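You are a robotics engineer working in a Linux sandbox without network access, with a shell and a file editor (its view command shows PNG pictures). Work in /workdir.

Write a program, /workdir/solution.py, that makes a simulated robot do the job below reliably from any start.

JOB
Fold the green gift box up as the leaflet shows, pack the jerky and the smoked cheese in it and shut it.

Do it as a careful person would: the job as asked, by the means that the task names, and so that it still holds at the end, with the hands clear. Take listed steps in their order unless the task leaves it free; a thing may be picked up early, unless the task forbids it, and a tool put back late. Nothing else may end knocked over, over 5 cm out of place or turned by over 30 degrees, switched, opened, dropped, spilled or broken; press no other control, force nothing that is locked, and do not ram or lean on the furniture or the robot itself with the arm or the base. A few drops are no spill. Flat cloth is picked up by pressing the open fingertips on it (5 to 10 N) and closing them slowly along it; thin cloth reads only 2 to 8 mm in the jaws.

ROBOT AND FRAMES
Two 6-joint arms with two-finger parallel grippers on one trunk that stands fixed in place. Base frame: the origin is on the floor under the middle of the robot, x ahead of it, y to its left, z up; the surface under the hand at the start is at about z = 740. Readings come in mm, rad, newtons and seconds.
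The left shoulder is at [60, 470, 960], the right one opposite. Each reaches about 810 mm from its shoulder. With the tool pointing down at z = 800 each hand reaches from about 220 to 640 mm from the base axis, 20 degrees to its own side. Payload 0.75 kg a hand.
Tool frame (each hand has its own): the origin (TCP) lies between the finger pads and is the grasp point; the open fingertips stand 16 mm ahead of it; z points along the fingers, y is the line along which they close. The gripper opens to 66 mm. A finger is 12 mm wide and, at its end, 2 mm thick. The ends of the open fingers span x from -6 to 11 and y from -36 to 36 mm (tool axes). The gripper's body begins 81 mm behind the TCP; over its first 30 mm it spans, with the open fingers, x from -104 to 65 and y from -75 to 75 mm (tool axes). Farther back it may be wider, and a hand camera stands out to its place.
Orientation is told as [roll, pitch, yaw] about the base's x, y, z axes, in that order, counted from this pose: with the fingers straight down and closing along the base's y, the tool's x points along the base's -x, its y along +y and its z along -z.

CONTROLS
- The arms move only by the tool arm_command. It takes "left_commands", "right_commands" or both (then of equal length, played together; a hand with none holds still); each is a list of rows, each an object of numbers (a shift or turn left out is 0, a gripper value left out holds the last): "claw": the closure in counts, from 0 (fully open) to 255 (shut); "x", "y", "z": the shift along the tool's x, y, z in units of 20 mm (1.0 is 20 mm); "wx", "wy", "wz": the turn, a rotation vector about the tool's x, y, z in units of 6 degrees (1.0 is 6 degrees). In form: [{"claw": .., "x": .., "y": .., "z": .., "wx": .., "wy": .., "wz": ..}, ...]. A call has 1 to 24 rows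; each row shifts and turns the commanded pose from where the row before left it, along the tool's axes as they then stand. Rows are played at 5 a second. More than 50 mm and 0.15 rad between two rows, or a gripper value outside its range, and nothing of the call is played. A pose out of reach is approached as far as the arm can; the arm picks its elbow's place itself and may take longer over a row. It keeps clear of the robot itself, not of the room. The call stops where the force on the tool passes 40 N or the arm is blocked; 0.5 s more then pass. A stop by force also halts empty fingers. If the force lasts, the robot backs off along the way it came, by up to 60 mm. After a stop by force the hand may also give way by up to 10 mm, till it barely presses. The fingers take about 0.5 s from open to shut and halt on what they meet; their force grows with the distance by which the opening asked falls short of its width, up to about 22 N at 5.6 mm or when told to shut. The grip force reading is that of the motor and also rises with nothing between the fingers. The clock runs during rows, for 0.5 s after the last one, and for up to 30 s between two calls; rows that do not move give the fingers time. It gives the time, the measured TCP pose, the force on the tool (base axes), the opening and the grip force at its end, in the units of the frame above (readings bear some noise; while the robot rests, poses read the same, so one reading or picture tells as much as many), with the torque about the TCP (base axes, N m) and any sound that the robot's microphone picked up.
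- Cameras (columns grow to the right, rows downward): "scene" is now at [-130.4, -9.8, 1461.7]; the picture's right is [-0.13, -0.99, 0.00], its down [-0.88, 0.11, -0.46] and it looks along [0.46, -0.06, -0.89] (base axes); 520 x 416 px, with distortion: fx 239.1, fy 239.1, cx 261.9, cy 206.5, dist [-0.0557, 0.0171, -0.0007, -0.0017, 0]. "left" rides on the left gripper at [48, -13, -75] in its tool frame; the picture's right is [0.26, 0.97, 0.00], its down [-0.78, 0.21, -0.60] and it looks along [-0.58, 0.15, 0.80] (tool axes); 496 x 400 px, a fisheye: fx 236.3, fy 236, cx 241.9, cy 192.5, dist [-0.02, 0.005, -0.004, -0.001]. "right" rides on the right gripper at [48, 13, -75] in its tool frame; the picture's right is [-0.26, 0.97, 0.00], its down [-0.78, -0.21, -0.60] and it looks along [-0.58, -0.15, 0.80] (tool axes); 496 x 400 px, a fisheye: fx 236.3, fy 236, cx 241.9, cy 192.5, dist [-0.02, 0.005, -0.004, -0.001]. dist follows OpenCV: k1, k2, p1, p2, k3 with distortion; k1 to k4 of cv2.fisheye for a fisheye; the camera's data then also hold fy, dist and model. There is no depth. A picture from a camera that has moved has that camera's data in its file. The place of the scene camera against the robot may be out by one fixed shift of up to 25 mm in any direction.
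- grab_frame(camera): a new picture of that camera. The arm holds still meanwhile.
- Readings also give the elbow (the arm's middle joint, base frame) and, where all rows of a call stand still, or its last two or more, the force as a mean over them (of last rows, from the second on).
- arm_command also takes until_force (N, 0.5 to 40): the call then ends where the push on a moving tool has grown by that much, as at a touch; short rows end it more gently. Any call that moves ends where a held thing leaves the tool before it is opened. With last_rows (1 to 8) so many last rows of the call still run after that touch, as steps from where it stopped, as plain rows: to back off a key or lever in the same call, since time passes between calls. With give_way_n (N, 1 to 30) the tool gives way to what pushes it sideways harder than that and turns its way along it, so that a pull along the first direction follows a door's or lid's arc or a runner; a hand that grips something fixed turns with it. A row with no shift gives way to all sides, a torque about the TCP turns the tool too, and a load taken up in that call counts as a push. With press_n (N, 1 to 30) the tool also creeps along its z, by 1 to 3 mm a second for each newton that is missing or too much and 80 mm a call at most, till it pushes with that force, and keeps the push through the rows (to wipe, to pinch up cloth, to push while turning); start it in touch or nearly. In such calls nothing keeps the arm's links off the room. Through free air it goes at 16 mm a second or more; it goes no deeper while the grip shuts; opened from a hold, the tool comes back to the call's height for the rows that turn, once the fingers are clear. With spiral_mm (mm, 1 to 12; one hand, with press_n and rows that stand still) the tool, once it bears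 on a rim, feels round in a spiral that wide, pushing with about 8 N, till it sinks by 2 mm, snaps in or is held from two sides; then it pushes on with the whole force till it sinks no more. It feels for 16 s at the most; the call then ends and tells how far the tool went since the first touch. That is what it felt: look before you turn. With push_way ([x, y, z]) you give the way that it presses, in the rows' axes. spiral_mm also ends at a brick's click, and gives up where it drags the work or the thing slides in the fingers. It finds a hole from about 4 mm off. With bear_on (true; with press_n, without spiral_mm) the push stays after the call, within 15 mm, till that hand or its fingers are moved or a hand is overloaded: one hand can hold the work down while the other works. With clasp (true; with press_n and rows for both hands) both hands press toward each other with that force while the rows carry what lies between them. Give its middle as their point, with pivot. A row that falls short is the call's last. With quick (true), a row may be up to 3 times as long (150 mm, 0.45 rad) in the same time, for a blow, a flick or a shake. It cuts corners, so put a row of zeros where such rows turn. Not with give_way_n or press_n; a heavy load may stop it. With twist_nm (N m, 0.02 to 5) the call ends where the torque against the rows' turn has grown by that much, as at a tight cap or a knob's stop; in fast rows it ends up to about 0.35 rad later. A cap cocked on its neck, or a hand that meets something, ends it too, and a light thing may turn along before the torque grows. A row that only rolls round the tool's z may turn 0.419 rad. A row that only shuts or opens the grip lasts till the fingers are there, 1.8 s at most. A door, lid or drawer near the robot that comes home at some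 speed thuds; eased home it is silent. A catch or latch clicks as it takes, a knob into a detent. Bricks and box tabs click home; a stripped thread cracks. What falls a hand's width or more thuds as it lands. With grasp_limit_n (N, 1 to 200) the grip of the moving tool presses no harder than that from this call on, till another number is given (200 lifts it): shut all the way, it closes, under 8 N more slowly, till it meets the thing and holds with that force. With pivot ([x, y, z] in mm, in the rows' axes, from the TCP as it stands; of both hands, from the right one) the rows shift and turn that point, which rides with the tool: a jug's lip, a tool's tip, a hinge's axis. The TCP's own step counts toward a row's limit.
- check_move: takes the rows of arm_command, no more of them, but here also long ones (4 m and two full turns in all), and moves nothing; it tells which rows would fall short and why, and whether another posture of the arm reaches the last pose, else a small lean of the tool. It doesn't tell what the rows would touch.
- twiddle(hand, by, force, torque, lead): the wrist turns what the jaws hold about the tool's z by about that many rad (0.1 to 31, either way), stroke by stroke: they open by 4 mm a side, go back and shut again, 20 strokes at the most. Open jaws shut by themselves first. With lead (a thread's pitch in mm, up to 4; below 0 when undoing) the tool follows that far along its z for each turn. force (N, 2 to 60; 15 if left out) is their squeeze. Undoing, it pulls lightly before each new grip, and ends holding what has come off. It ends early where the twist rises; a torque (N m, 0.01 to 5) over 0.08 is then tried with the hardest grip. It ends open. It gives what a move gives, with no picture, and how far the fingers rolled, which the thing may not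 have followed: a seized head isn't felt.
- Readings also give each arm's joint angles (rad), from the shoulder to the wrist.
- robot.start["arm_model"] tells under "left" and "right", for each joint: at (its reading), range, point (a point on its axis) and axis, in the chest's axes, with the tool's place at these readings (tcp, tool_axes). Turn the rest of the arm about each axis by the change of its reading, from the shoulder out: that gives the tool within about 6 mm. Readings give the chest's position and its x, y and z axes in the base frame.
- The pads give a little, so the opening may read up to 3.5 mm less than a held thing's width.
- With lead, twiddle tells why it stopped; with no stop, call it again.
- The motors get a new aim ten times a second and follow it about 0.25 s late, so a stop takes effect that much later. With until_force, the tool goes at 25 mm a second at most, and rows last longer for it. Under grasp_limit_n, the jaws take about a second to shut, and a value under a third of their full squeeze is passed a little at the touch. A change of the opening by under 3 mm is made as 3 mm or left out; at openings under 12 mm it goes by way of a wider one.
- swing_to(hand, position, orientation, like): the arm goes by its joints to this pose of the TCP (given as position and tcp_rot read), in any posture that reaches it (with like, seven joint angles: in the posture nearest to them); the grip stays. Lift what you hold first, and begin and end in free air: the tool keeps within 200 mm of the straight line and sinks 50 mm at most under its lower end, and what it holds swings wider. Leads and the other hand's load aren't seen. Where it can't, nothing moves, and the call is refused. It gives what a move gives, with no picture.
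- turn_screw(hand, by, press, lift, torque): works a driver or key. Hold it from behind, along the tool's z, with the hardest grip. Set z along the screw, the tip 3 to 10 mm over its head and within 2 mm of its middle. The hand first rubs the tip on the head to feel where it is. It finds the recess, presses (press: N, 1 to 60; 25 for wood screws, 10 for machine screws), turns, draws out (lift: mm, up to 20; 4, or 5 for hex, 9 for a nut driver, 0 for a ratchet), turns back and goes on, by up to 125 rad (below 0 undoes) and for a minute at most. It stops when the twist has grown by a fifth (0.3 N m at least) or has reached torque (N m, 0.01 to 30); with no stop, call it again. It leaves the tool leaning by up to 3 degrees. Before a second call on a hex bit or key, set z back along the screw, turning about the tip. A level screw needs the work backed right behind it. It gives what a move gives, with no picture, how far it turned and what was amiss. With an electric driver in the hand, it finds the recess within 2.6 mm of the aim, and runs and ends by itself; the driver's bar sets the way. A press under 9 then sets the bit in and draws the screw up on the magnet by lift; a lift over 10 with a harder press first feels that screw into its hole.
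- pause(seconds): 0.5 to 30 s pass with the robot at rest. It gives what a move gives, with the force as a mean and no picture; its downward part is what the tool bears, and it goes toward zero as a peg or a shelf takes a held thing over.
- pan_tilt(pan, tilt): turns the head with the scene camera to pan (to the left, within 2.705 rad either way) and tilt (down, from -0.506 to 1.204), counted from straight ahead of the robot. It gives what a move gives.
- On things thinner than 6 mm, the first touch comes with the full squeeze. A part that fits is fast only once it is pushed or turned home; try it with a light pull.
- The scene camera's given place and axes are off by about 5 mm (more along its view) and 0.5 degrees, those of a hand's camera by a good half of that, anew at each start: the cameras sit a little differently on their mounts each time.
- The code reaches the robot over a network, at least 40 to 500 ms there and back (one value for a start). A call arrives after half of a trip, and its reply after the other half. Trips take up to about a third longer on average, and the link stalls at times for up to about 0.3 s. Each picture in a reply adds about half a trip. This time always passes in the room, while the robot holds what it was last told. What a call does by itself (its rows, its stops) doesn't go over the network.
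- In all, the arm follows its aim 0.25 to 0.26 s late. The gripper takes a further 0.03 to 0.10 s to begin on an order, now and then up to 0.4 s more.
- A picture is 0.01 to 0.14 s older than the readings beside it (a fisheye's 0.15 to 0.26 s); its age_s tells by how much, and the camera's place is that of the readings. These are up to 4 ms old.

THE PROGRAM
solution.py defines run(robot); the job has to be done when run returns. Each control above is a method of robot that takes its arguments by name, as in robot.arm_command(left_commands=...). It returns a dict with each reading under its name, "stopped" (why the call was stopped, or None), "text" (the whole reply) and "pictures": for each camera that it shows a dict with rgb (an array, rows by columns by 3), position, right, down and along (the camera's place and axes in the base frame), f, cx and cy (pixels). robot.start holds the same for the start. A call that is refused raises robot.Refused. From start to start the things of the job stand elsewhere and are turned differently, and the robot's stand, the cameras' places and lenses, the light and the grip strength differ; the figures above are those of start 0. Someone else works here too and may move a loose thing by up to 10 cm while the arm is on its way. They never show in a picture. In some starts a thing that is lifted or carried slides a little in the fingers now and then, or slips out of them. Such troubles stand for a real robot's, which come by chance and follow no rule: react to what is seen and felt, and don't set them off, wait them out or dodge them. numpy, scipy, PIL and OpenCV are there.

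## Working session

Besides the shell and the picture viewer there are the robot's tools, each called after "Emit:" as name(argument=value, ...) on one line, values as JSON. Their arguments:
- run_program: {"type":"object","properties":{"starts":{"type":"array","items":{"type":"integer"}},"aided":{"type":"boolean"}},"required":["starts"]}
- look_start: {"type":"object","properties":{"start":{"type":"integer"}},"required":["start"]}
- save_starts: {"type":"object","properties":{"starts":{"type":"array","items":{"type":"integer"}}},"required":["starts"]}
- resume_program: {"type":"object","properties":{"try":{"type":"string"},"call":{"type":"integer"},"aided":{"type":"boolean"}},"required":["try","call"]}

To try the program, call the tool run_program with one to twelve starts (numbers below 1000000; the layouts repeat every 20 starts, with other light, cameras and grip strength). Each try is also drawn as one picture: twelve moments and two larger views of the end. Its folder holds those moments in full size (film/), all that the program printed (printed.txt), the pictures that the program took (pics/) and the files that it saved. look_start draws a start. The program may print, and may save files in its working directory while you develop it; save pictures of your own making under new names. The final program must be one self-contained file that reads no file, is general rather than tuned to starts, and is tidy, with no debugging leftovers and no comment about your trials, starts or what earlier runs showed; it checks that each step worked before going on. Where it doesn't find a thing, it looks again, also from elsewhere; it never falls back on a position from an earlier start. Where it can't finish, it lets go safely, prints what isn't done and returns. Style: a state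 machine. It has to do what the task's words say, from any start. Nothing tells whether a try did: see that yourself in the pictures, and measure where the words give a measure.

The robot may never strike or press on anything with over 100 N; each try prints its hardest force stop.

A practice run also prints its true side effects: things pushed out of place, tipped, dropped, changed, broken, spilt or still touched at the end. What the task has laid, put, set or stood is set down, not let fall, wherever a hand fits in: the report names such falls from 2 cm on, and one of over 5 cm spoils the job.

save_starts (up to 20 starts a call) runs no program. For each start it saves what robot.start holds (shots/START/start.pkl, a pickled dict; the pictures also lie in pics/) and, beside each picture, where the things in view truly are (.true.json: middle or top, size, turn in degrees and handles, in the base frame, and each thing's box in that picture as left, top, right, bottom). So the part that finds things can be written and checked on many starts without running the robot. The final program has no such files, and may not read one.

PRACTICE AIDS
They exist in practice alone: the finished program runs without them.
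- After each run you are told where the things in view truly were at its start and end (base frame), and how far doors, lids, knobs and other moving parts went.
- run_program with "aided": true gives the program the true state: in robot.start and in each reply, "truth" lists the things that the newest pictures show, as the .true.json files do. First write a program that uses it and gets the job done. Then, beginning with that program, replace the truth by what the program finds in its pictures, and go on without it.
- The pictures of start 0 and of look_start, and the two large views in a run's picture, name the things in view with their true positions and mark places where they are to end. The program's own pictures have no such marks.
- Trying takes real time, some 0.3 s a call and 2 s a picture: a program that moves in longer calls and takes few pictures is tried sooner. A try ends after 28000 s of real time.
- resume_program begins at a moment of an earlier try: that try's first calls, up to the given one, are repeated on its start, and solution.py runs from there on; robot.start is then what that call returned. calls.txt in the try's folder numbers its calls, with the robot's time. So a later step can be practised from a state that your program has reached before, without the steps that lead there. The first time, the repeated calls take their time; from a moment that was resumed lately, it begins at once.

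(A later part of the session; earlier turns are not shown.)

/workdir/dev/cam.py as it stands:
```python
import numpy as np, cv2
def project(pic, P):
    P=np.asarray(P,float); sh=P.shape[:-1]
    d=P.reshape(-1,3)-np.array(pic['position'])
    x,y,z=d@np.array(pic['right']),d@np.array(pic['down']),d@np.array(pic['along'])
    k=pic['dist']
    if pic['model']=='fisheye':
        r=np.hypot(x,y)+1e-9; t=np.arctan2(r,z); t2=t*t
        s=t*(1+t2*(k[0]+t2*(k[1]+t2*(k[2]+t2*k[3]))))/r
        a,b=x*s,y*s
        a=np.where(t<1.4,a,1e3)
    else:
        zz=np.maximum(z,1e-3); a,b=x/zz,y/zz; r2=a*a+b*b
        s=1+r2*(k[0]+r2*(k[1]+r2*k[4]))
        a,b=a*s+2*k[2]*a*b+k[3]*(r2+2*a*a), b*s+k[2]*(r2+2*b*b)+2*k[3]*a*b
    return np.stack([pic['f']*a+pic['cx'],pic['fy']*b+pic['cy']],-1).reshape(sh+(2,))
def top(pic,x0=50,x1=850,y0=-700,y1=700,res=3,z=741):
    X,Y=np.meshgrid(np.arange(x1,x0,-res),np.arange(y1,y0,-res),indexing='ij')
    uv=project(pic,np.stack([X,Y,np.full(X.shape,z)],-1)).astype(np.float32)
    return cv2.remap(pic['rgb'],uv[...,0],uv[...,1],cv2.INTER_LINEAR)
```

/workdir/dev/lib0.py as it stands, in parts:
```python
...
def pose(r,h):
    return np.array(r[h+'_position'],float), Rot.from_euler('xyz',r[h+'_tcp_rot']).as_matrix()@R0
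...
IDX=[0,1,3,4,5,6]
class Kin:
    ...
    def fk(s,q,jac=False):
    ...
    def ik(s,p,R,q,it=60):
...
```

Emit:
run_program(starts=[0], aided=true)

```text
start 0: the program ran to its end; ended at 156 s after 137 calls; force stops 0; side effects: none; picture: runs/004_start0/film.png
truly, at the start (base frame, mm): green gift box middle [338.0, 16.0, 741.0], turned 1.0 degrees; jerky middle [381.0, -315.0, 750.0], turned 174.0 degrees; green gift box inside top [338.0, 17.0, 743.0], turned 1.0 degrees; smoked cheese middle [466.0, -228.0, 751.0], turned 161.0 degrees; green gift box left side middle [224.0, 14.0, 741.0], turned to -0.0 degrees (shut 90.0, open 0.0); green gift box back wall middle [336.0, 124.0, 741.0], turned to -0.0 degrees (shut 90.0, open 0.0); green gift box left back ear middle [223.0, 122.0, 741.0], turned to 0.0 degrees (shut 90.0, open 0.0); green gift box front wall middle [339.0, -93.0, 741.0], turned to -0.0 degrees (shut 90.0, open 0.0); green gift box left front ear middle [226.0, -93.0, 741.0], turned to -0.0 degrees (shut 90.0, open 0.0); condenser middle [408.0, -513.0, 748.0], turned -90.0 degrees; green gift box wall top middle [340.0, -122.0, 741.0], turned to -0.0 degrees (shut 90.0, open 0.0); breaker points middle [333.0, -513.0, 748.0], turned -90.0 degrees; green gift box right side middle [451.0, 17.0, 741.0], turned to -0.0 degrees (shut 90.0, open 0.0); green gift box inner wall middle [340.0, -152.0, 741.0], turned to -0.0 degrees (shut 90.0, open 0.0); green gift box right back ear middle [449.0, 125.0, 741.0], turned to 0.0 degrees (shut 90.0, open 0.0); green gift box right front ear middle [452.0, -90.0, 741.0], turned to -0.0 degrees (shut 90.0, open 0.0)
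truly, at the end (base frame, mm): green gift box middle [338.0, 16.0, 741.0], turned 1.0 degrees; jerky middle [381.0, -315.0, 750.0], turned 174.0 degrees; green gift box inside top [338.0, 17.0, 743.0], turned 1.0 degrees; smoked cheese middle [466.0, -228.0, 751.0], turned 161.0 degrees; green gift box lid flap middle [333.0, 325.0, 741.0], turned to 0.0 degrees (shut 90.0, open 0.0); green gift box lid middle [334.0, 227.0, 741.0], turned to 0.0 degrees (shut 90.0, open 0.0); green gift box left lid wing middle [232.0, 229.0, 741.0], turned to 0.0 degrees (shut 90.0, open 0.0); green gift box right lid wing middle [437.0, 232.0, 741.0], turned to 0.0 degrees (shut 90.0, open 0.0); breaker points middle [333.0, -513.0, 748.0], turned -90.0 degrees; green gift box inner wall middle [340.0, -152.0, 741.0], turned to -0.0 degrees (shut 90.0, open 0.0); green gift box back wall middle [336.0, 124.0, 741.0], turned to -0.0 degrees (shut 90.0, open 0.0); condenser middle [408.0, -513.0, 748.0], turned -90.0 degrees; green gift box wall top middle [340.0, -122.0, 741.0], turned to -0.0 degrees (shut 90.0, open 0.0); green gift box left back ear middle [223.0, 122.0, 741.0], turned to 0.0 degrees (shut 90.0, open 0.0); green gift box front wall middle [339.0, -93.0, 741.0], turned to -0.0 degrees (shut 90.0, open 0.0); green gift box left front ear middle [226.0, -93.0, 741.0], turned to -0.0 degrees (shut 90.0, open 0.0)
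truly, parts that move: green gift box left side turns from 90 (shut) to 0 (open) degrees: -0 at the start, -0 to -0 on the way, -0 at the end; green gift box back wall turns from 90 (shut) to 0 (open) degrees: -0 at the start, -0 to -0 on the way, -0 at the end; green gift box left back ear turns from 90 (shut) to 0 (open) degrees: 0 at the start, 0 to 0 on the way, 0 at the end; green gift box front wall turns from 90 (shut) to 0 (open) degrees: -0 at the start, -0 to -0 on the way, -0 at the end; green gift box left front ear turns from 90 (shut) to 0 (open) degrees: -0 at the start, -0 to -0 on the way, -0 at the end; green gift box wall top turns from 90 (shut) to 0 (open) degrees: -0 at the start, -0 to -0 on the way, -0 at the end; green gift box right side turns from 90 (shut) to 0 (open) degrees: -0 at the start, -0 to -0 on the way, -0 at the end; green gift box inner wall turns from 90 (shut) to 0 (open) degrees: -0 at the start, -0 to -0 on the way, -0 at the end
```

```bash
cd /workdir; cat > dev/an1.py <<'E'
import sys; sys.path.insert(0,'/workdir/dev')
from lib0 import *
np.set_printoptions(precision=1,suppress=True,linewidth=200)
log=pickle.load(open('runs/004_start0/log.pkl','rb'))
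r=log[0][3]
K={h:Kin(r['arm_model'][h]) for h in('left','right')}
qp={h:K[h].at for h in K}
for i,(k,h,c,r) in enumerate(log[1:]):
    if k=='pause':
        q=np.array(r[h+'_joint angles'])[IDX]; p,R=pose(r,h)
        pf,Rf,J,_=K[h].fk(q,True); qc,e=K[h].ik(*c,q)
        qm=np.array(log[i][3][h+'_joint angles'])[IDX]
        J=J.copy();J[:3]/=1000
        tau=J.T@np.r_[r[h+'_ft_force'],r[h+'_wrist_torque']]
        if i%2==0:print(h[0],'fk',pf-p,'err',p-c[0],'dq',np.sign(qc-qp[h]).astype(int),'qe mrad',(qc-q)*1000,'creep',np.abs(q-qm).max().round(3),'tau',(tau*10))
        qp[h]=q
print(log[2][3]['text']); print(len(log[2][3].get('truth',[])),len(log[3][3]['truth']))
E
python3 dev/an1.py
```

```text
l fk [ 0.  -0.   0.2] err [ 0.2 -0.2  1.8] dq [ 1  1 -1 -1  1  1] qe mrad [ 2.2  4.5 -2.2 -6.3  0.7  0.5] creep 0.019 tau [ 3.8 22.3 42.1 -2.6 37.  -0. ]
l fk [-0.   0.1  0.1] err [0.5 2.1 2.3] dq [ 1  1 -1 -1  1  1] qe mrad [ 3.9  8.2 -5.7 -2.1 -2.9  7. ] creep 0.003 tau [ 1.9  8.5 34.4 -1.9 21.  -0.6]
l fk [-0.3 -0.1  0.1] err [ 0.8 -0.6 -3.5] dq [ 1 -1  1  1 -1 -1] qe mrad [  2.4 -10.1   4.  -13.9   0.5   9.8] creep 0.007 tau [ -2.8  -5.  -22.6   2.1 -11.4   0. ]
l fk [ 0.2  0.3 -0.3] err [-1.8  1.2  1.7] dq [-1  1 -1  1 -1 -1] qe mrad [ 2.4  5.9 -6.5 -8.5 -5.3  3.3] creep 0.001 tau [ 8.6  3.3 29.7 -1.3 22.2  0.7]
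l fk [-0.4 -0.2 -0.1] err [-0.1  0.6  2.6] dq [-1  1 -1  1  1 -1] qe mrad [ 0.1  6.8 -4.4 -1.5 -0.7 -2.5] creep 0.007 tau [13.2 10.7 34.7 -7.3 26.7  0.8]
l fk [ 0.2 -0.1  0.3] err [-3.3 -0.8  3. ] dq [ 1  1 -1 -1  1  1] qe mrad [ -3.6  11.7 -11.6  -5.2   2.6   7.6] creep 0.002 tau [ 9.5  8.1 34.6 -0.5 27.  -0.8]
l fk [ 0.3  0.3 -0.2] err [ 0.7 -1.4  1.1] dq [ 1  1 -1  1 -1  1] qe mrad [ 1.4 -6.9 16.2 -3.2 -5.5  3.1] creep 0.008 tau [ -2.3 -10.4 -12.    0.2  -8.6  -1. ]
l fk [-0.3 -0.2 -0. ] err [-1.5 -0.8 -5.5] dq [-1 -1  1  1 -1 -1] qe mrad [ -2.9 -17.1   7.5  -3.4  -3.3  -0.4] creep 0.007 tau [-10.7   4.7 -31.8   3.8 -25.1   0.9]
l fk [ 0.1 -0.1  0.1] err [0.2 0.1 1.9] dq [ 1  1  1 -1 -1  1] qe mrad [ 3.4  0.8  5.6 -8.4 -8.2  4.4] creep 0.002 tau [-1.6 14.6 38.6 -1.1 29.3 -0.5]
l fk [ 0.5  0.1 -0.1] err [-0.8 -1.6 -7.8] dq [-1 -1  1 -1 -1 -1] qe mrad [  2.3 -23.9  10.5 -12.4  -3.    0.9] creep 0.006 tau [ -5.2  -1.4 -34.2   3.6 -25.2   0.7]
l fk [ 0.  -0.1 -0.7] err [-2.6 -1.2 -6. ] dq [-1 -1  1  1 -1  1] qe mrad [ -1.  -15.   -1.1 -18.7  -0.8  18.3] creep 0.004 tau [-10.1   9.6 -16.8  -1.1 -14.1  -1.1]
r fk [-0.2 -0.3 -0.6] err [ -3.   -3.4 -11.3] dq [-1 -1 -1  1 -1 -1] qe mrad [ -5.  -18.1  -2.9  25.5  -0.7 -17.3] creep 0.005 tau [ 6.7 18.4 17.1 -0.7  7.1  0.3]
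r fk [ 0.3 -0.3  0.2] err [ 1.9 -3.6 -1.2] dq [ 1  1 -1 -1  1 -1] qe mrad [ 4.3  0.6 -3.1 12.7 -3.2 -8.1] creep 0.003 tau [ 9.9  8.4 33.6 -1.3 24.1  0.9]
r fk [-0.3  0.1 -0.1] err [  4.8  -3.4 -14.1] dq [ 1 -1  1  1 -1  1] qe mrad [  2.7 -32.4  17.   22.3  -7.   -0.1] creep 0.003 tau [-12.3  -2.  -37.7  -0.9 -35.   -1.1]
r fk [ 0.6 -0.   0.4] err [ 0.6 -0.5 -0.6] dq [-1  1 -1 -1  1 -1] qe mrad [ -1.  -11.2  22.1   8.  -15.4  -9.5] creep 0.014 tau [19.8 18.6 42.3  0.6 36.9  0.7]
r fk [ 0.4 -0.3  0.6] err [  1.9  -1.1 -10. ] dq [-1 -1  1  1  1 -1] qe mrad [  0.3 -23.4   9.7  13.    2.3  -5.2] creep 0.006 tau [ -7.1  -0.3 -32.3   2.6 -27.1   0.9]
r fk [ 0.6 -0.4 -0. ] err [  3.6  -4.  -13.9] dq [ 1 -1  1  1 -1 -1] qe mrad [  5.6 -28.2  10.1  18.6  -2.6 -10.2] creep 0.001 tau [-17.6   1.7 -31.9   0.2 -29.6   0.5]
r fk [0.1 0.2 0.4] err [ 2.3 -4.4 -1.7] dq [ 1  1 -1 -1  1  1] qe mrad [ 4.9  1.4 -6.5 12.5  1.6  3.3] creep 0.004 tau [ 1.4  7.7 32.6 -3.3 20.3 -0.8]
r fk [0.4 0.1 0.3] err [ 5.1 -2.5 -7.6] dq [ 1 -1  1 -1 -1 -1] qe mrad [ 10.6 -23.2  15.5  15.4  -6.7  -6.6] creep 0.004 tau [ -6.7   9.4 -20.9   1.9 -13.7   1.5]
r fk [ 0.1 -0.2 -0.2] err [ 2.6 -5.1 -2.5] dq [ 1  1 -1 -1  1  1] qe mrad [ 6.1 -0.5 -9.3 12.3 -0.5  2.3] creep 0.007 tau [-4.8  5.9 32.8  1.1 19.9 -0.2]
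r fk [-0.1 -0.1 -0.1] err [ 2.4 -4.4 -2. ] dq [ 1  1 -1 -1  1  1] qe mrad [ 3.7 -1.8 -2.3 15.  -4.9  4.3] creep 0.011 tau [ 2.8 10.  34.7 -1.1 25.1 -0.4]
r fk [-0.1 -0.2 -0.3] err [  3.8  -5.1 -12.9] dq [ 1 -1  1 -1 -1  1] qe mrad [  6.7 -26.9   8.6  18.9 -10.2  -6.3] creep 0.003 tau [  1.   11.3 -20.4  -0.2 -14.7  -0.2]
clock: 3.3
left_position: [347.2, 115.0, 811.9]
left_tcp_rot: [-0.592, 0.03, -0.508]
left_ft_force: [0.2, -0.5, 3.8]
left_mean force: [0.89, -0.62, 3.28]
left_wrist_torque: [0.07, 0.09, -0.01]
left_opening: 66.0
left_grip_force: 0.1
left_joint angles: [0.646, 0.569, 0.0, 1.747, 0.768, 0.927, -0.361]
left_elbow: [228.9, 343.1, 1181.0]
right_position: [395.2, -353.9, 1051.2]
right_tcp_rot: [-0.005, 0.018, 0.002]
right_ft_force: [-1.8, -0.6, -1.5]
right_mean force: [-2.02, -0.98, -1.35]
right_wrist_torque: [0.07, -0.06, -0.02]
right_opening: 66.0
right_grip_force: 0.1
right_joint angles: [0.333, -0.003, 0.0, 1.606, 0.0, 1.559, 0.33]
right_elbow: [114.9, -451.1, 1259.9]
chest position: [-0.1, 0.1, 959.9]
chest axes: [[1.0, 0.0, 0.0], [0.0, 1.0, 0.0], [0.0, 0.0, 1.0]]
head pan, tilt: [-0.127, 1.087]
16 16
```

```bash
cd /workdir; cat > dev/an2.py <<'E'
import sys; sys.path.insert(0,'/workdir/dev')
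from lib0 import *
from cam import *
log=pickle.load(open('runs/004_start0/log.pkl','rb'))
ims=[]
for k,h,c,r in log[1:]:
    if k=='pic' and h!='scene':
        im=r['pictures'][h]['rgb'][::-1,::-1,::-1].copy()
        cv2.putText(im,str(len(ims)),(5,30),0,1,(0,0,255),2)
        ims.append(cv2.resize(im,None,fx=0.5,fy=0.5,interpolation=cv2.INTER_AREA))
ims+=[ims[0]*0]*5
cv2.imwrite('v.png',np.vstack([np.hstack(ims[i:i+7]) for i in range(0,49,7)]))
E
python3 dev/an2.py
```

```text
(no output)
```

View /workdir/v.png

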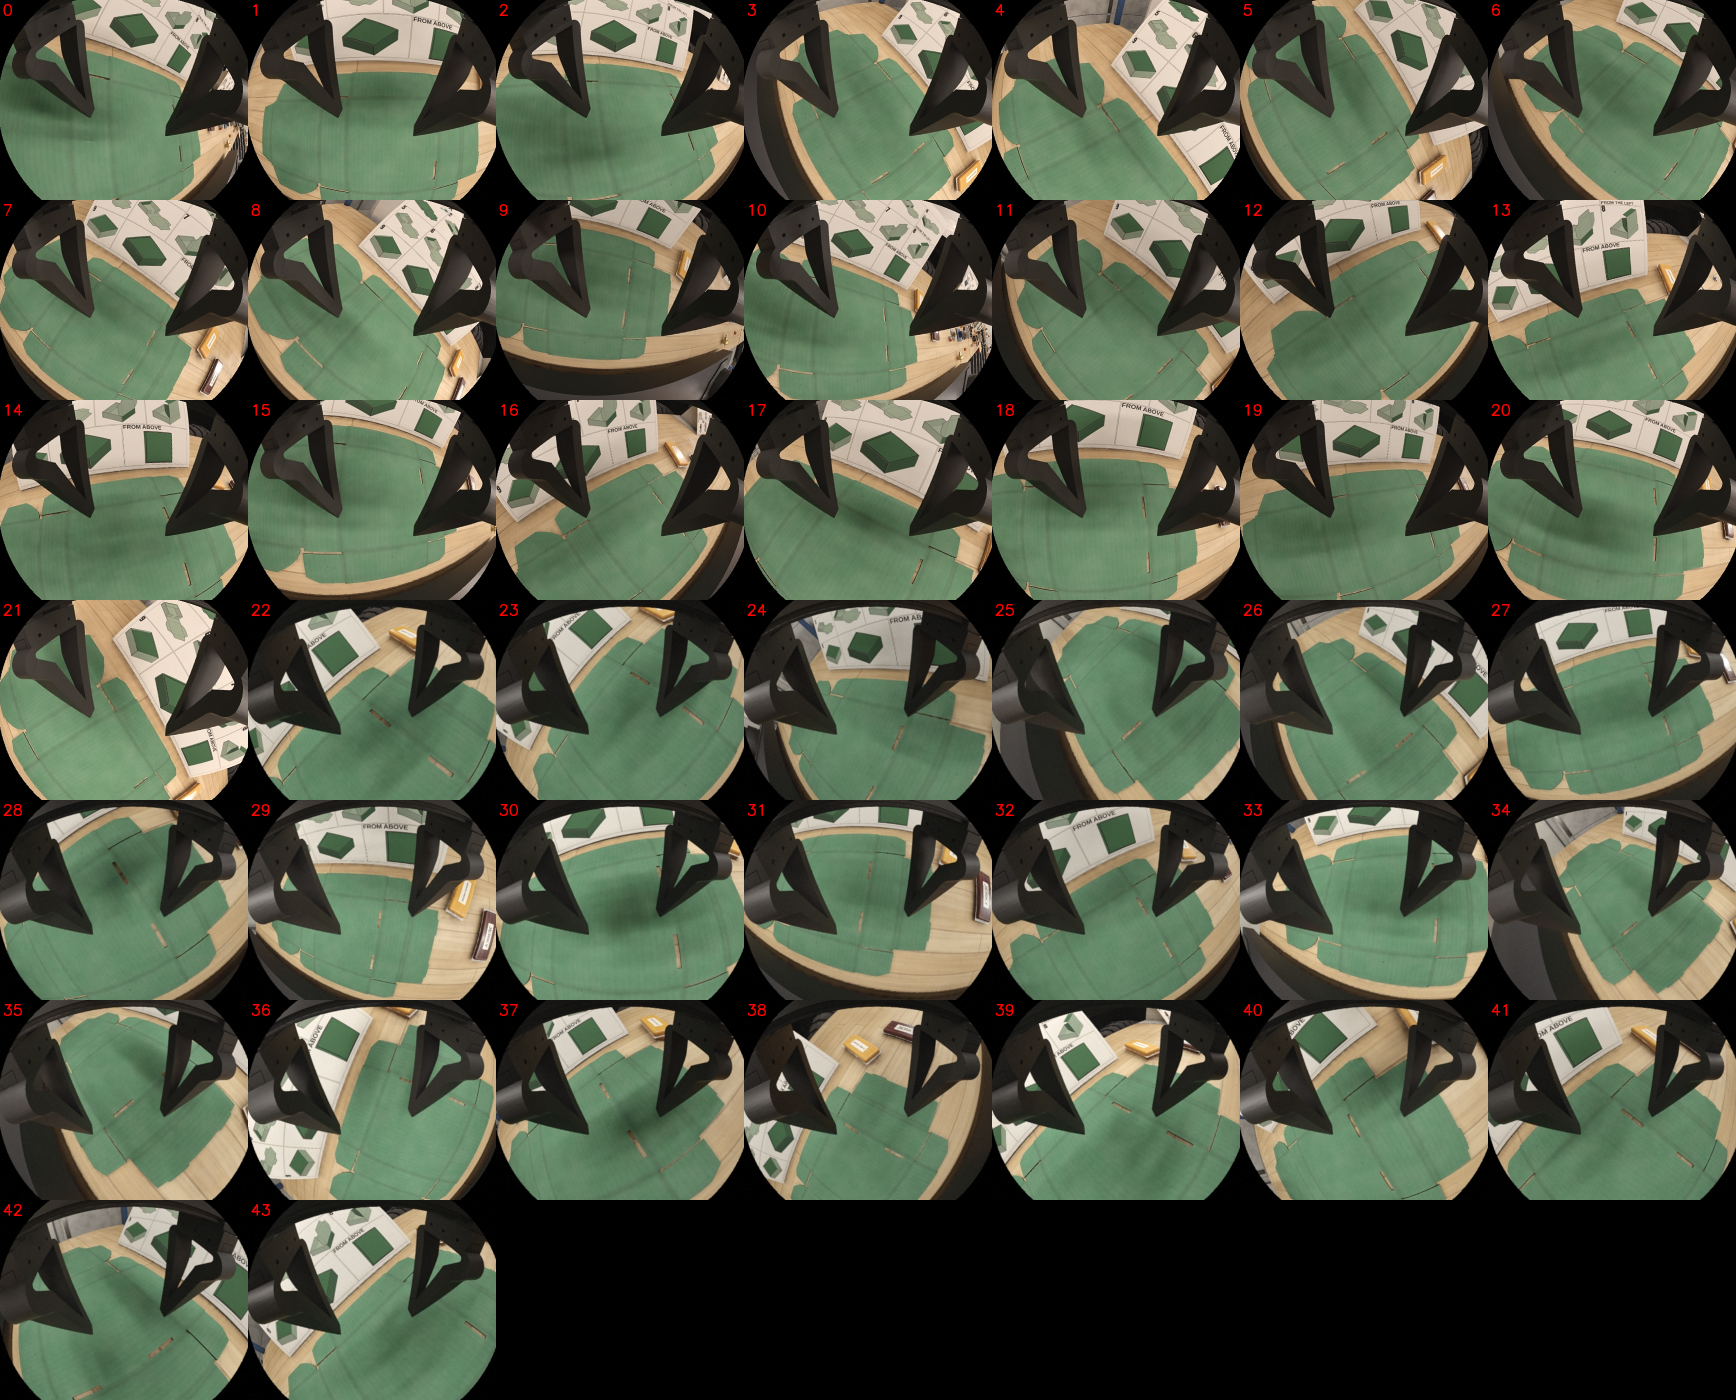

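```bash
cd /workdir; cat > dev/an3.py <<'E'
import sys; sys.path.insert(0,'/workdir/dev')
from lib0 import *
from cam import *
log=pickle.load(open('runs/004_start0/log.pkl','rb'))
pics=[r['pictures'][h] for k,h,c,r in log[1:] if k=='pic' and h!='scene']
yaw=np.radians(1.2);c=np.array([338,15.7,742.6])
def rect(pic,s=2.0):
    U,V=np.meshgrid(np.arange(160,-160,-1/s),np.arange(350,-215,-1/s),indexing='ij')
    P=np.stack([c[0]+U*np.cos(yaw)-V*np.sin(yaw),c[1]+U*np.sin(yaw)+V*np.cos(yaw),0*U+c[2]],-1)
    uv=project(pic,P).astype(np.float32)
    im=cv2.remap(pic['rgb'],uv[...,0],uv[...,1],cv2.INTER_CUBIC)[:,:,::-1].copy()
    for u in range(-150,151,50):
        for v in range(-200,351,50): cv2.circle(im,(int((350-v)*s),int((160-u)*s)),2,(0,0,255),-1)
    return im
cv2.imwrite('v.png',np.vstack([np.hstack([rect(pics[i],1.6) for i in j]) for j in ((15,31),(3,34),(8,29))]))
E
python3 dev/an3.py
```

```text
(no output)
```

View /workdir/v.png

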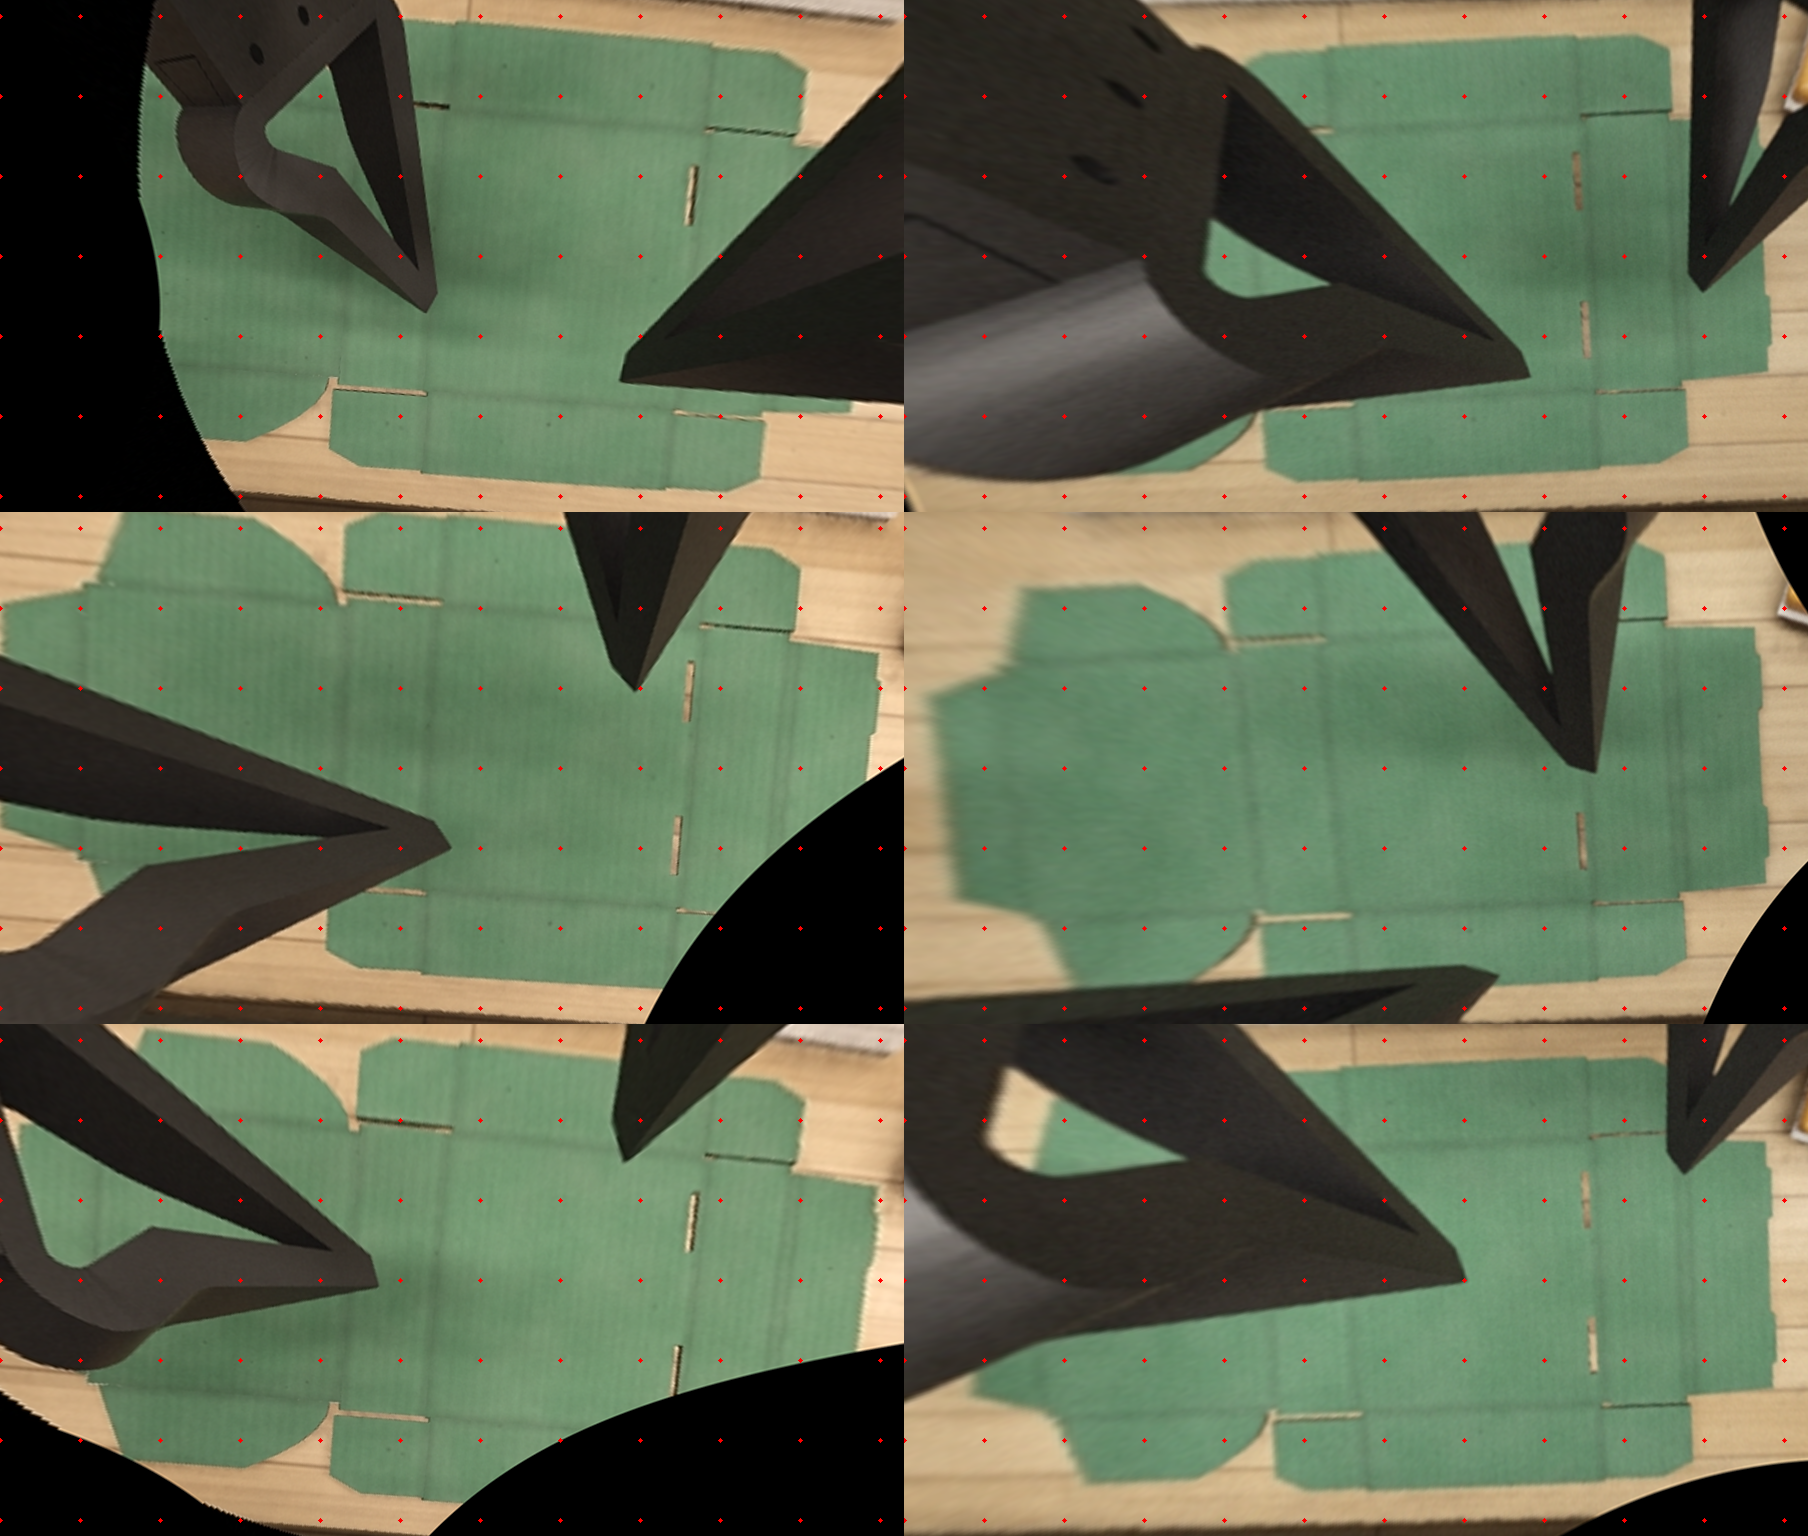

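```bash
cd /workdir; cat > dev/an4.py <<'E'
import sys; sys.path.insert(0,'/workdir/dev')
from lib0 import *
from cam import *
from scipy.ndimage import map_coordinates, gaussian_filter
np.set_printoptions(precision=1,suppress=True,linewidth=200)
HALF=[(0,-191.5),(30,-191.5),(30,-194),(62,-194),(62,-191.5),(82,-191.5),(82,-137),(86,-137),(128,-137),(138,-119),(138,-78),(139.7,-78),(139.7,78),(138,78),(138,119),(128,137),(90,137),None,(90,141),(103,152),(115,170),(125,195),(125,272),(84,283),None,(78,289),(65,331),(0,331)]
def samples():
    P=[];N=[]
    for sg in (1,-1):
        for a,b in zip(HALF[:-1],HALF[1:]):
            if a is None or b is None: continue
            a=np.array(a,float);b=np.array(b,float);L=np.linalg.norm(b-a)
            if L<8: continue
            n=np.array([(b-a)[1],-(b-a)[0]])/L
            for t in np.arange(3,L-2,4): P.append((a+(b-a)*t/L)*[sg,1]);N.append(n*[sg,1])
    return np.array(P),np.array(N)
P2,N2=samples()
def moved(pic,x):
    q=dict(pic);Q=Rot.from_rotvec(x[3:]).as_matrix()
    q['position']=np.array(pic['position'])+x[:3]
    for k in('right','down','along'): q[k]=Q@np.array(pic[k])
    return q
def fit(pic,c,yaw):
    Rb=Rot.from_euler('z',yaw).as_matrix()
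    rgb=gaussian_filter(pic['rgb'].astype(float),(0.7,0.7,0)); 
    g=(rgb[...,1]-rgb[...,0]); lum=rgb.max(-1)
    x=np.zeros(6); N=np.c_[N2,0*N2[:,0]]@Rb.T
    for it,rad in enumerate([30,25,20,14,10,7,5,4,3,3]):
        q=moved(pic,x)
        P=np.c_[P2,0*P2[:,0]]@Rb.T+[c[0],c[1],740]
        P[:,2]+=np.where(((q['position']-P)*N).sum(1)>0,0,2.9)
        uv=project(q,P); t=project(q,P+np.cross([0,0,1],N))-uv; n=np.c_[t[:,1],-t[:,0]]; n/=np.linalg.norm(n,axis=1)[:,None]+1e-9
        n*=np.sign(((project(q,P+N)-uv)*n).sum(1))[:,None]
        s=np.arange(-rad-3,rad+3.1,0.5); S=uv[:,None]+n[:,None]*s[None,:,None]
        G=map_coordinates(g,[S[...,1],S[...,0]],order=1,cval=0); Lm=map_coordinates(lum,[S[...,1],S[...,0]],order=1,cval=0)
        D=(G[:,4:-8]-G[:,8:-4])*((G[:,:-12]>12)&(G[:,12:]<-12)&(Lm[:,12:]>80))
        D*=np.exp(-0.5*(s[6:-6]/rad)**2)[None]**0.3
        j=D.argmax(1);ok=D.max(1)>10
        w=np.maximum(D-0.6*D.max(1)[:,None],0)*(np.abs(np.arange(D.shape[1])[None]-j[:,None])<5); d=(w*s[6:-6]).sum(1)/(w.sum(1)+1e-9)
        J=np.stack([((project(moved(pic,x+e),P)-uv)*n).sum(1)/e.sum() for e in np.diag([.1]*3+[1e-3]*3)],1)
        dx=np.zeros(6); Pr=np.diag([1/15.**2]*3+[1/0.08**2]*3)*(10 if it<3 else 1)
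        for k in range(6):
            w=ok/(1+((d-J@dx)/(rad/5))**2)
            dx=np.linalg.solve((J.T*w)@J+Pr,(J.T*w)@d-Pr@x)
        x+=dx
    res=(d-J@dx)[ok]
    return x,ok.sum(),np.median(np.abs(res)),np.linalg.inv((J.T*w)@J+Pr)
if __name__=='__main__':
    log=pickle.load(open('runs/004_start0/log.pkl','rb'))
    yaw=np.radians(1.15);c=np.array([337.8,15.6,742.9])
    out=[];stack=[];s=3.0
    U,V=np.meshgrid(np.arange(160,-160,-1/s),np.arange(350,-215,-1/s),indexing='ij')
    P=np.stack([c[0]+U*np.cos(yaw)-V*np.sin(yaw),c[1]+U*np.sin(yaw)+V*np.cos(yaw),0*U+c[2]],-1)
    acc=np.zeros(U.shape+(3,));W=np.zeros(U.shape)
    for k,h,cc,r in log[1:]:
        if k!='pic' or h=='scene': continue
        pic=r['pictures'][h]; x,n,m,C=fit(pic,c,yaw); q=moved(pic,x)
        p,R=pose(r,h); Q=Rot.from_rotvec(x[3:]).as_matrix()
        dt=q['position']+Q@(p-pic['position'])-p
        print(h[0],n,round(m,2),'dtcp',dt,'rot base',np.degrees(x[3:]),'rot tool',np.degrees(R.T@x[3:]),'sd',np.sqrt(np.diag(C))[:3])
        out.append((h,r,x,C,n,m))
        uv=project(q,P).astype(np.float32); im=cv2.remap(pic['rgb'],uv[...,0],uv[...,1],cv2.INTER_CUBIC).astype(float)
        ok=cv2.erode((cv2.morphologyEx((pic['rgb'][...,1]>70).astype(np.uint8),cv2.MORPH_CLOSE,np.ones((5,5)))),np.ones((7,7)))
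        d=q['position']-P; dist=np.linalg.norm(d,axis=-1)
        w=cv2.remap(ok,uv[...,0],uv[...,1],cv2.INTER_NEAREST)*(d[...,2]/dist)**6/dist**4*1e8*(m<0.4)*(n>80)
        acc+=im*w[...,None];W+=w
    pickle.dump(out,open('fit004.pkl','wb'))
    im=(acc/(W[...,None]+1e-12)).clip(0,255).astype(np.uint8)[:,:,::-1].copy()
    cv2.imwrite('mosaic.png',im)
    for sg in(1,-1):
        for a in HALF:
            if a: cv2.circle(im,(int(round((350-a[1])*s)),int(round((160-sg*a[0])*s))),2,(0,0,255),-1)
    cv2.imwrite('v.png',im)
E
python3 dev/an4.py
```

```text
Traceback (most recent call last):
  File "/workdir/dev/an4.py", line 58, in <module>
    p,R=pose(r,h); Q=Rot.from_rotvec(x[3:]).as_matrix()
        ~~~~^^^^^
  File "/workdir/dev/lib0.py", line 5, in pose
    return np.array(r[h+'_position'],float), Rot.from_euler('xyz',r[h+'_tcp_rot']).as_matrix()@R0
                    ~^^^^^^^^^^^^^^^
KeyError: 'left_position'
```

View /workdir/v.png

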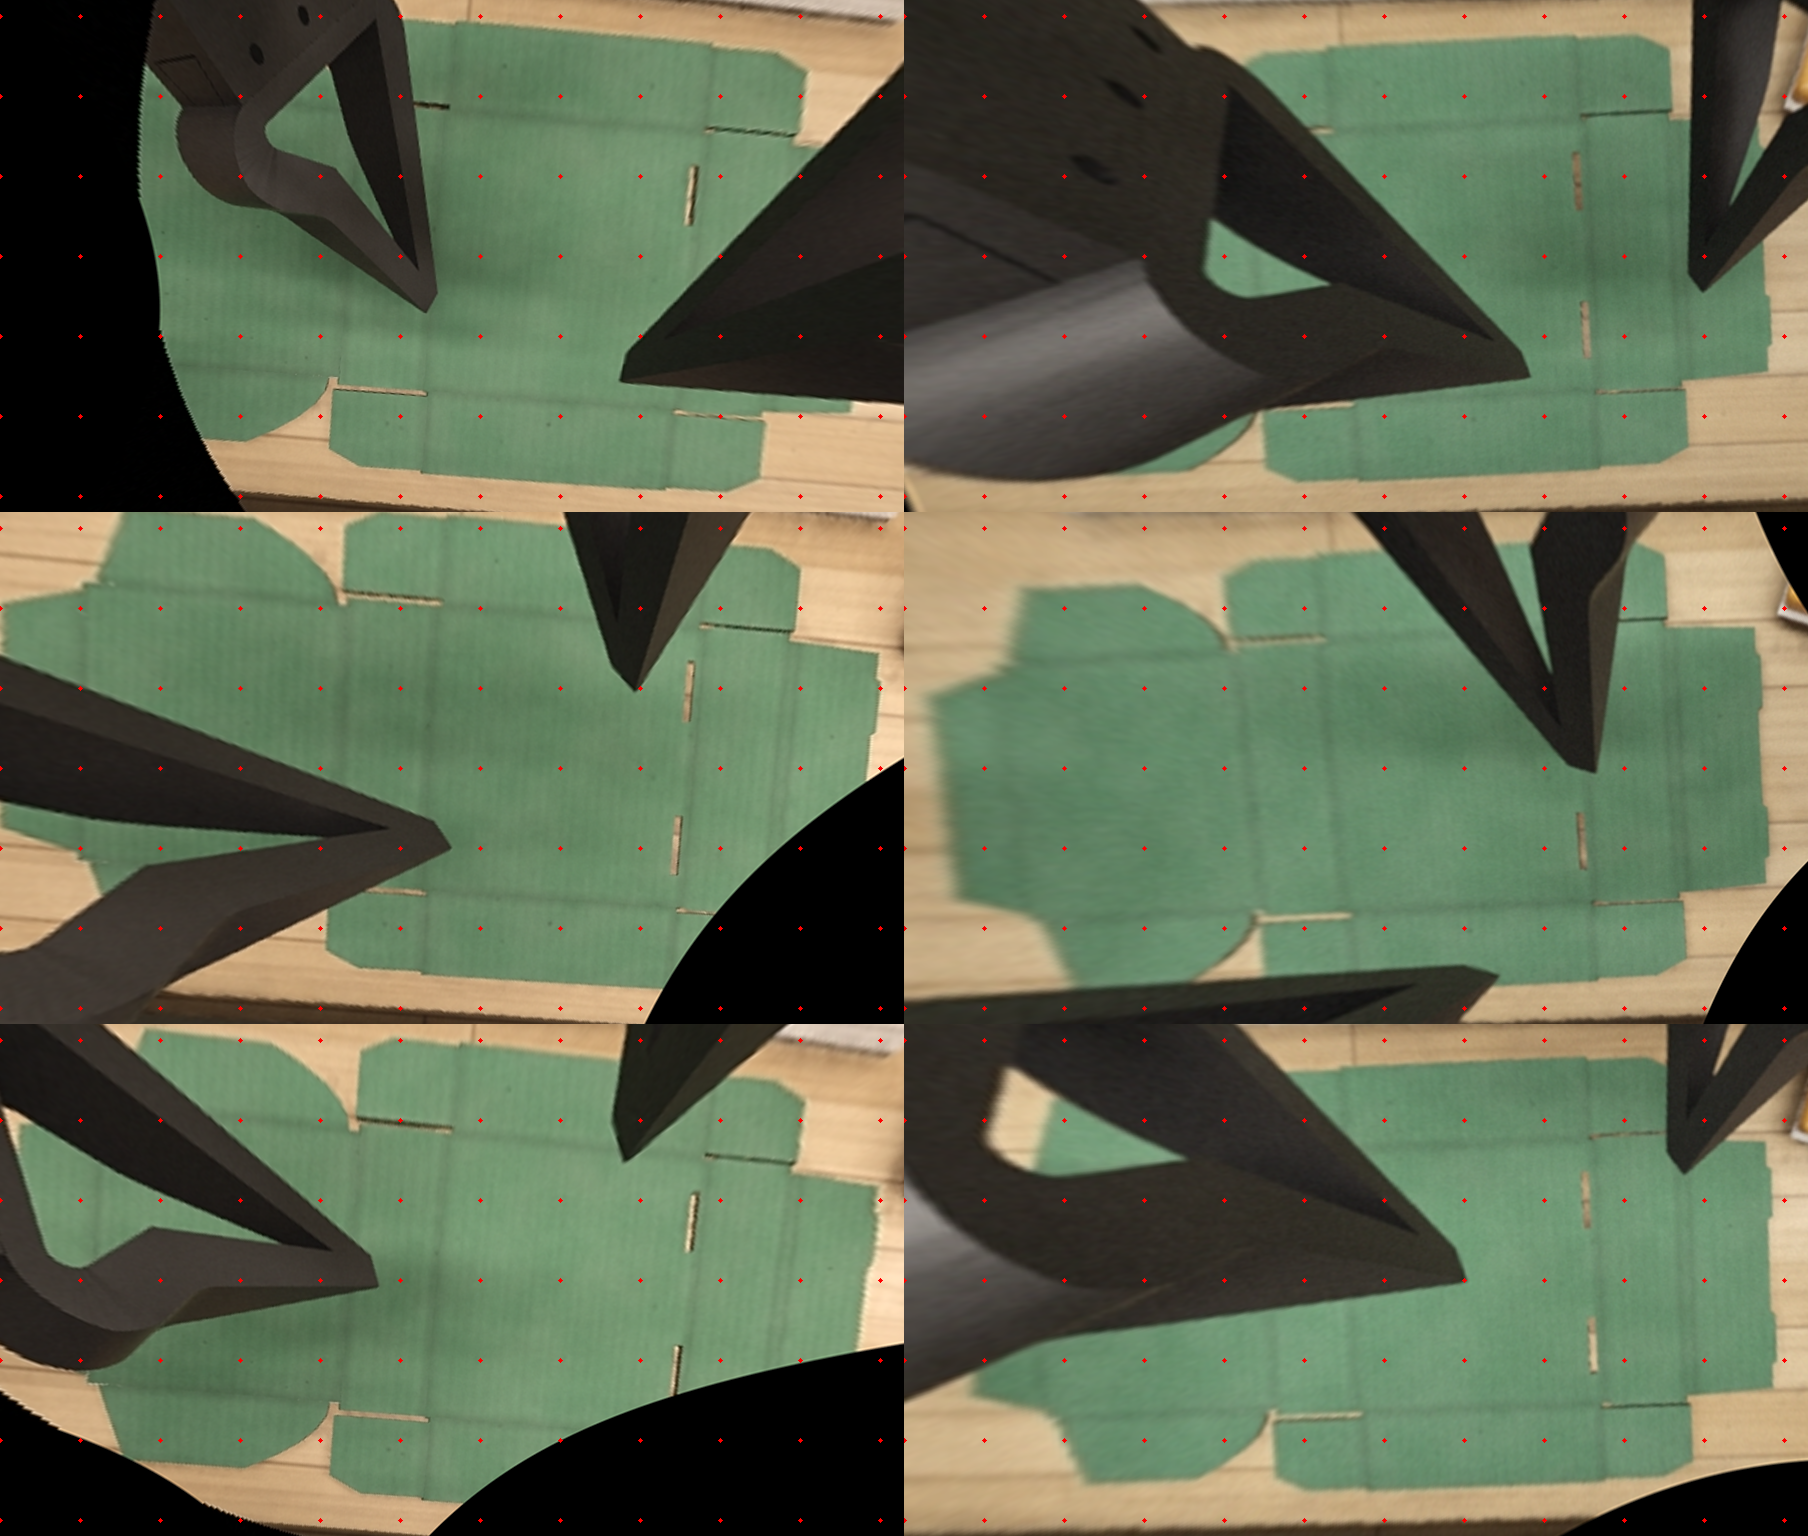

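```bash
cd /workdir; python3 - <<'E'
s=open('dev/an4.py').read()
s=s.replace("        if k!='pic' or h=='scene': continue\n        pic=r['pictures'][h];","        if k=='pause': last=r\n        if k!='pic' or h=='scene': continue\n        pic=r['pictures'][h]; r=last;")
s=s.replace("        print(h[0],n","        if len(out)%2==0: print(h[0],n")
open('dev/an4.py','w').write(s)
E
python3 dev/an4.py
```

```text
l 142 0.12 dtcp [3.  3.4 1.5] rot base [-0.6  1.6  4.8] rot tool [ 1.5 -1.7 -4.5] sd [1.9 1.8 1. ]
l 137 0.12 dtcp [ 1.5  4.4 -0.1] rot base [-1.   1.7  4.7] rot tool [ 1.4 -0.5 -4.9] sd [1.6 1.8 0.4]
l 178 0.35 dtcp [-1.8  4.7 -3.8] rot base [-2.   1.3  4.2] rot tool [ 0.7  1.4 -4.5] sd [1.4 0.5 0.5]
l 233 0.43 dtcp [-2.   1.6 -1. ] rot base [-1.1  1.5  4.2] rot tool [ 1.6  1.7 -4. ] sd [0.8 0.5 0.3]
l 209 0.32 dtcp [ 2.6  3.4 -1.3] rot base [-1.4  2.2  4.7] rot tool [ 0.6  0.  -5.3] sd [1.2 0.5 0.7]
l 187 0.21 dtcp [1.2 0.8 0.4] rot base [-0.7  1.6  4.8] rot tool [ 1.  -1.7 -4.7] sd [0.9 0.7 0.6]
l 225 0.27 dtcp [-0.2  2.6 -1.9] rot base [-1.3  1.5  3.7] rot tool [ 3.2 -0.6 -2.7] sd [0.9 0.6 0.3]
l 141 0.26 dtcp [ 0.2  3.9 -3. ] rot base [-1.7  1.5  3.7] rot tool [ 2.3  0.5 -3.7] sd [1.  1.1 0.3]
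l 194 0.26 dtcp [-1.9  3.2  0.1] rot base [-1.2  1.1  3.7] rot tool [ 2.3 -1.  -3.1] sd [1.  1.3 0.5]
l 134 0.25 dtcp [ 1.7  3.6 -1. ] rot base [-1.6  1.9  3.3] rot tool [ 3.2  0.4 -2.7] sd [0.7 0.8 0.3]
l 170 0.14 dtcp [-0.1  2.7 -2.1] rot base [-1.2  1.6  4.4] rot tool [ 1.7  0.5 -4.5] sd [0.4 0.5 0.2]
r 123 0.24 dtcp [-0.1 -0.6  3.5] rot base [ 0.7  1.3 -3.3] rot tool [0.1 0.5 3.6] sd [0.7 0.6 0.3]
r 201 0.33 dtcp [ 0.6 -1.7  7.1] rot base [ 0.2  2.4 -2.8] rot tool [-1.7 -0.2  3.3] sd [0.6 0.5 0.5]
r 215 0.21 dtcp [-0.6 -1.9  5.8] rot base [ 0.   1.7 -2.7] rot tool [-1.9  0.   2.5] sd [0.9 0.6 0.3]
r 145 0.15 dtcp [-0.4  0.7  8. ] rot base [-0.   1.2 -2.6] rot tool [-1.1  0.5  2.6] sd [0.9 0.4 0.2]
r 109 0.13 dtcp [-0.5 -2.3  5.1] rot base [ 0.4  1.5 -3. ] rot tool [-1.1  0.6  3.2] sd [0.5 0.6 0.3]
r 184 0.19 dtcp [-1.   1.7  8.1] rot base [ 0.2  1.4 -2.4] rot tool [-0.8  1.1  2.4] sd [0.9 0.7 0.2]
r 265 0.23 dtcp [-0.9 -3.4  5.9] rot base [-0.   1.8 -2.9] rot tool [-1.6 -0.6  3. ] sd [0.7 0.3 0.4]
r 207 0.17 dtcp [2.7 0.4 7.5] rot base [ 0.5  2.4 -2.7] rot tool [-0.3  0.6  3.6] sd [0.8 0.8 0.3]
r 181 0.26 dtcp [0.7 0.4 6.5] rot base [ 0.4  1.8 -3.2] rot tool [-0.   0.3  3.7] sd [1.4 0.6 0.5]
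r 187 0.24 dtcp [ 1.8 -0.3  8.1] rot base [ 0.4  1.9 -3.1] rot tool [-1.4  0.1  3.3] sd [0.8 0.2 0.3]
r 166 0.23 dtcp [-2.7 -3.9  3.9] rot base [ 0.5  1.4 -3. ] rot tool [-1.2 -0.2  3.2] sd [0.8 0.6 0.3]
```

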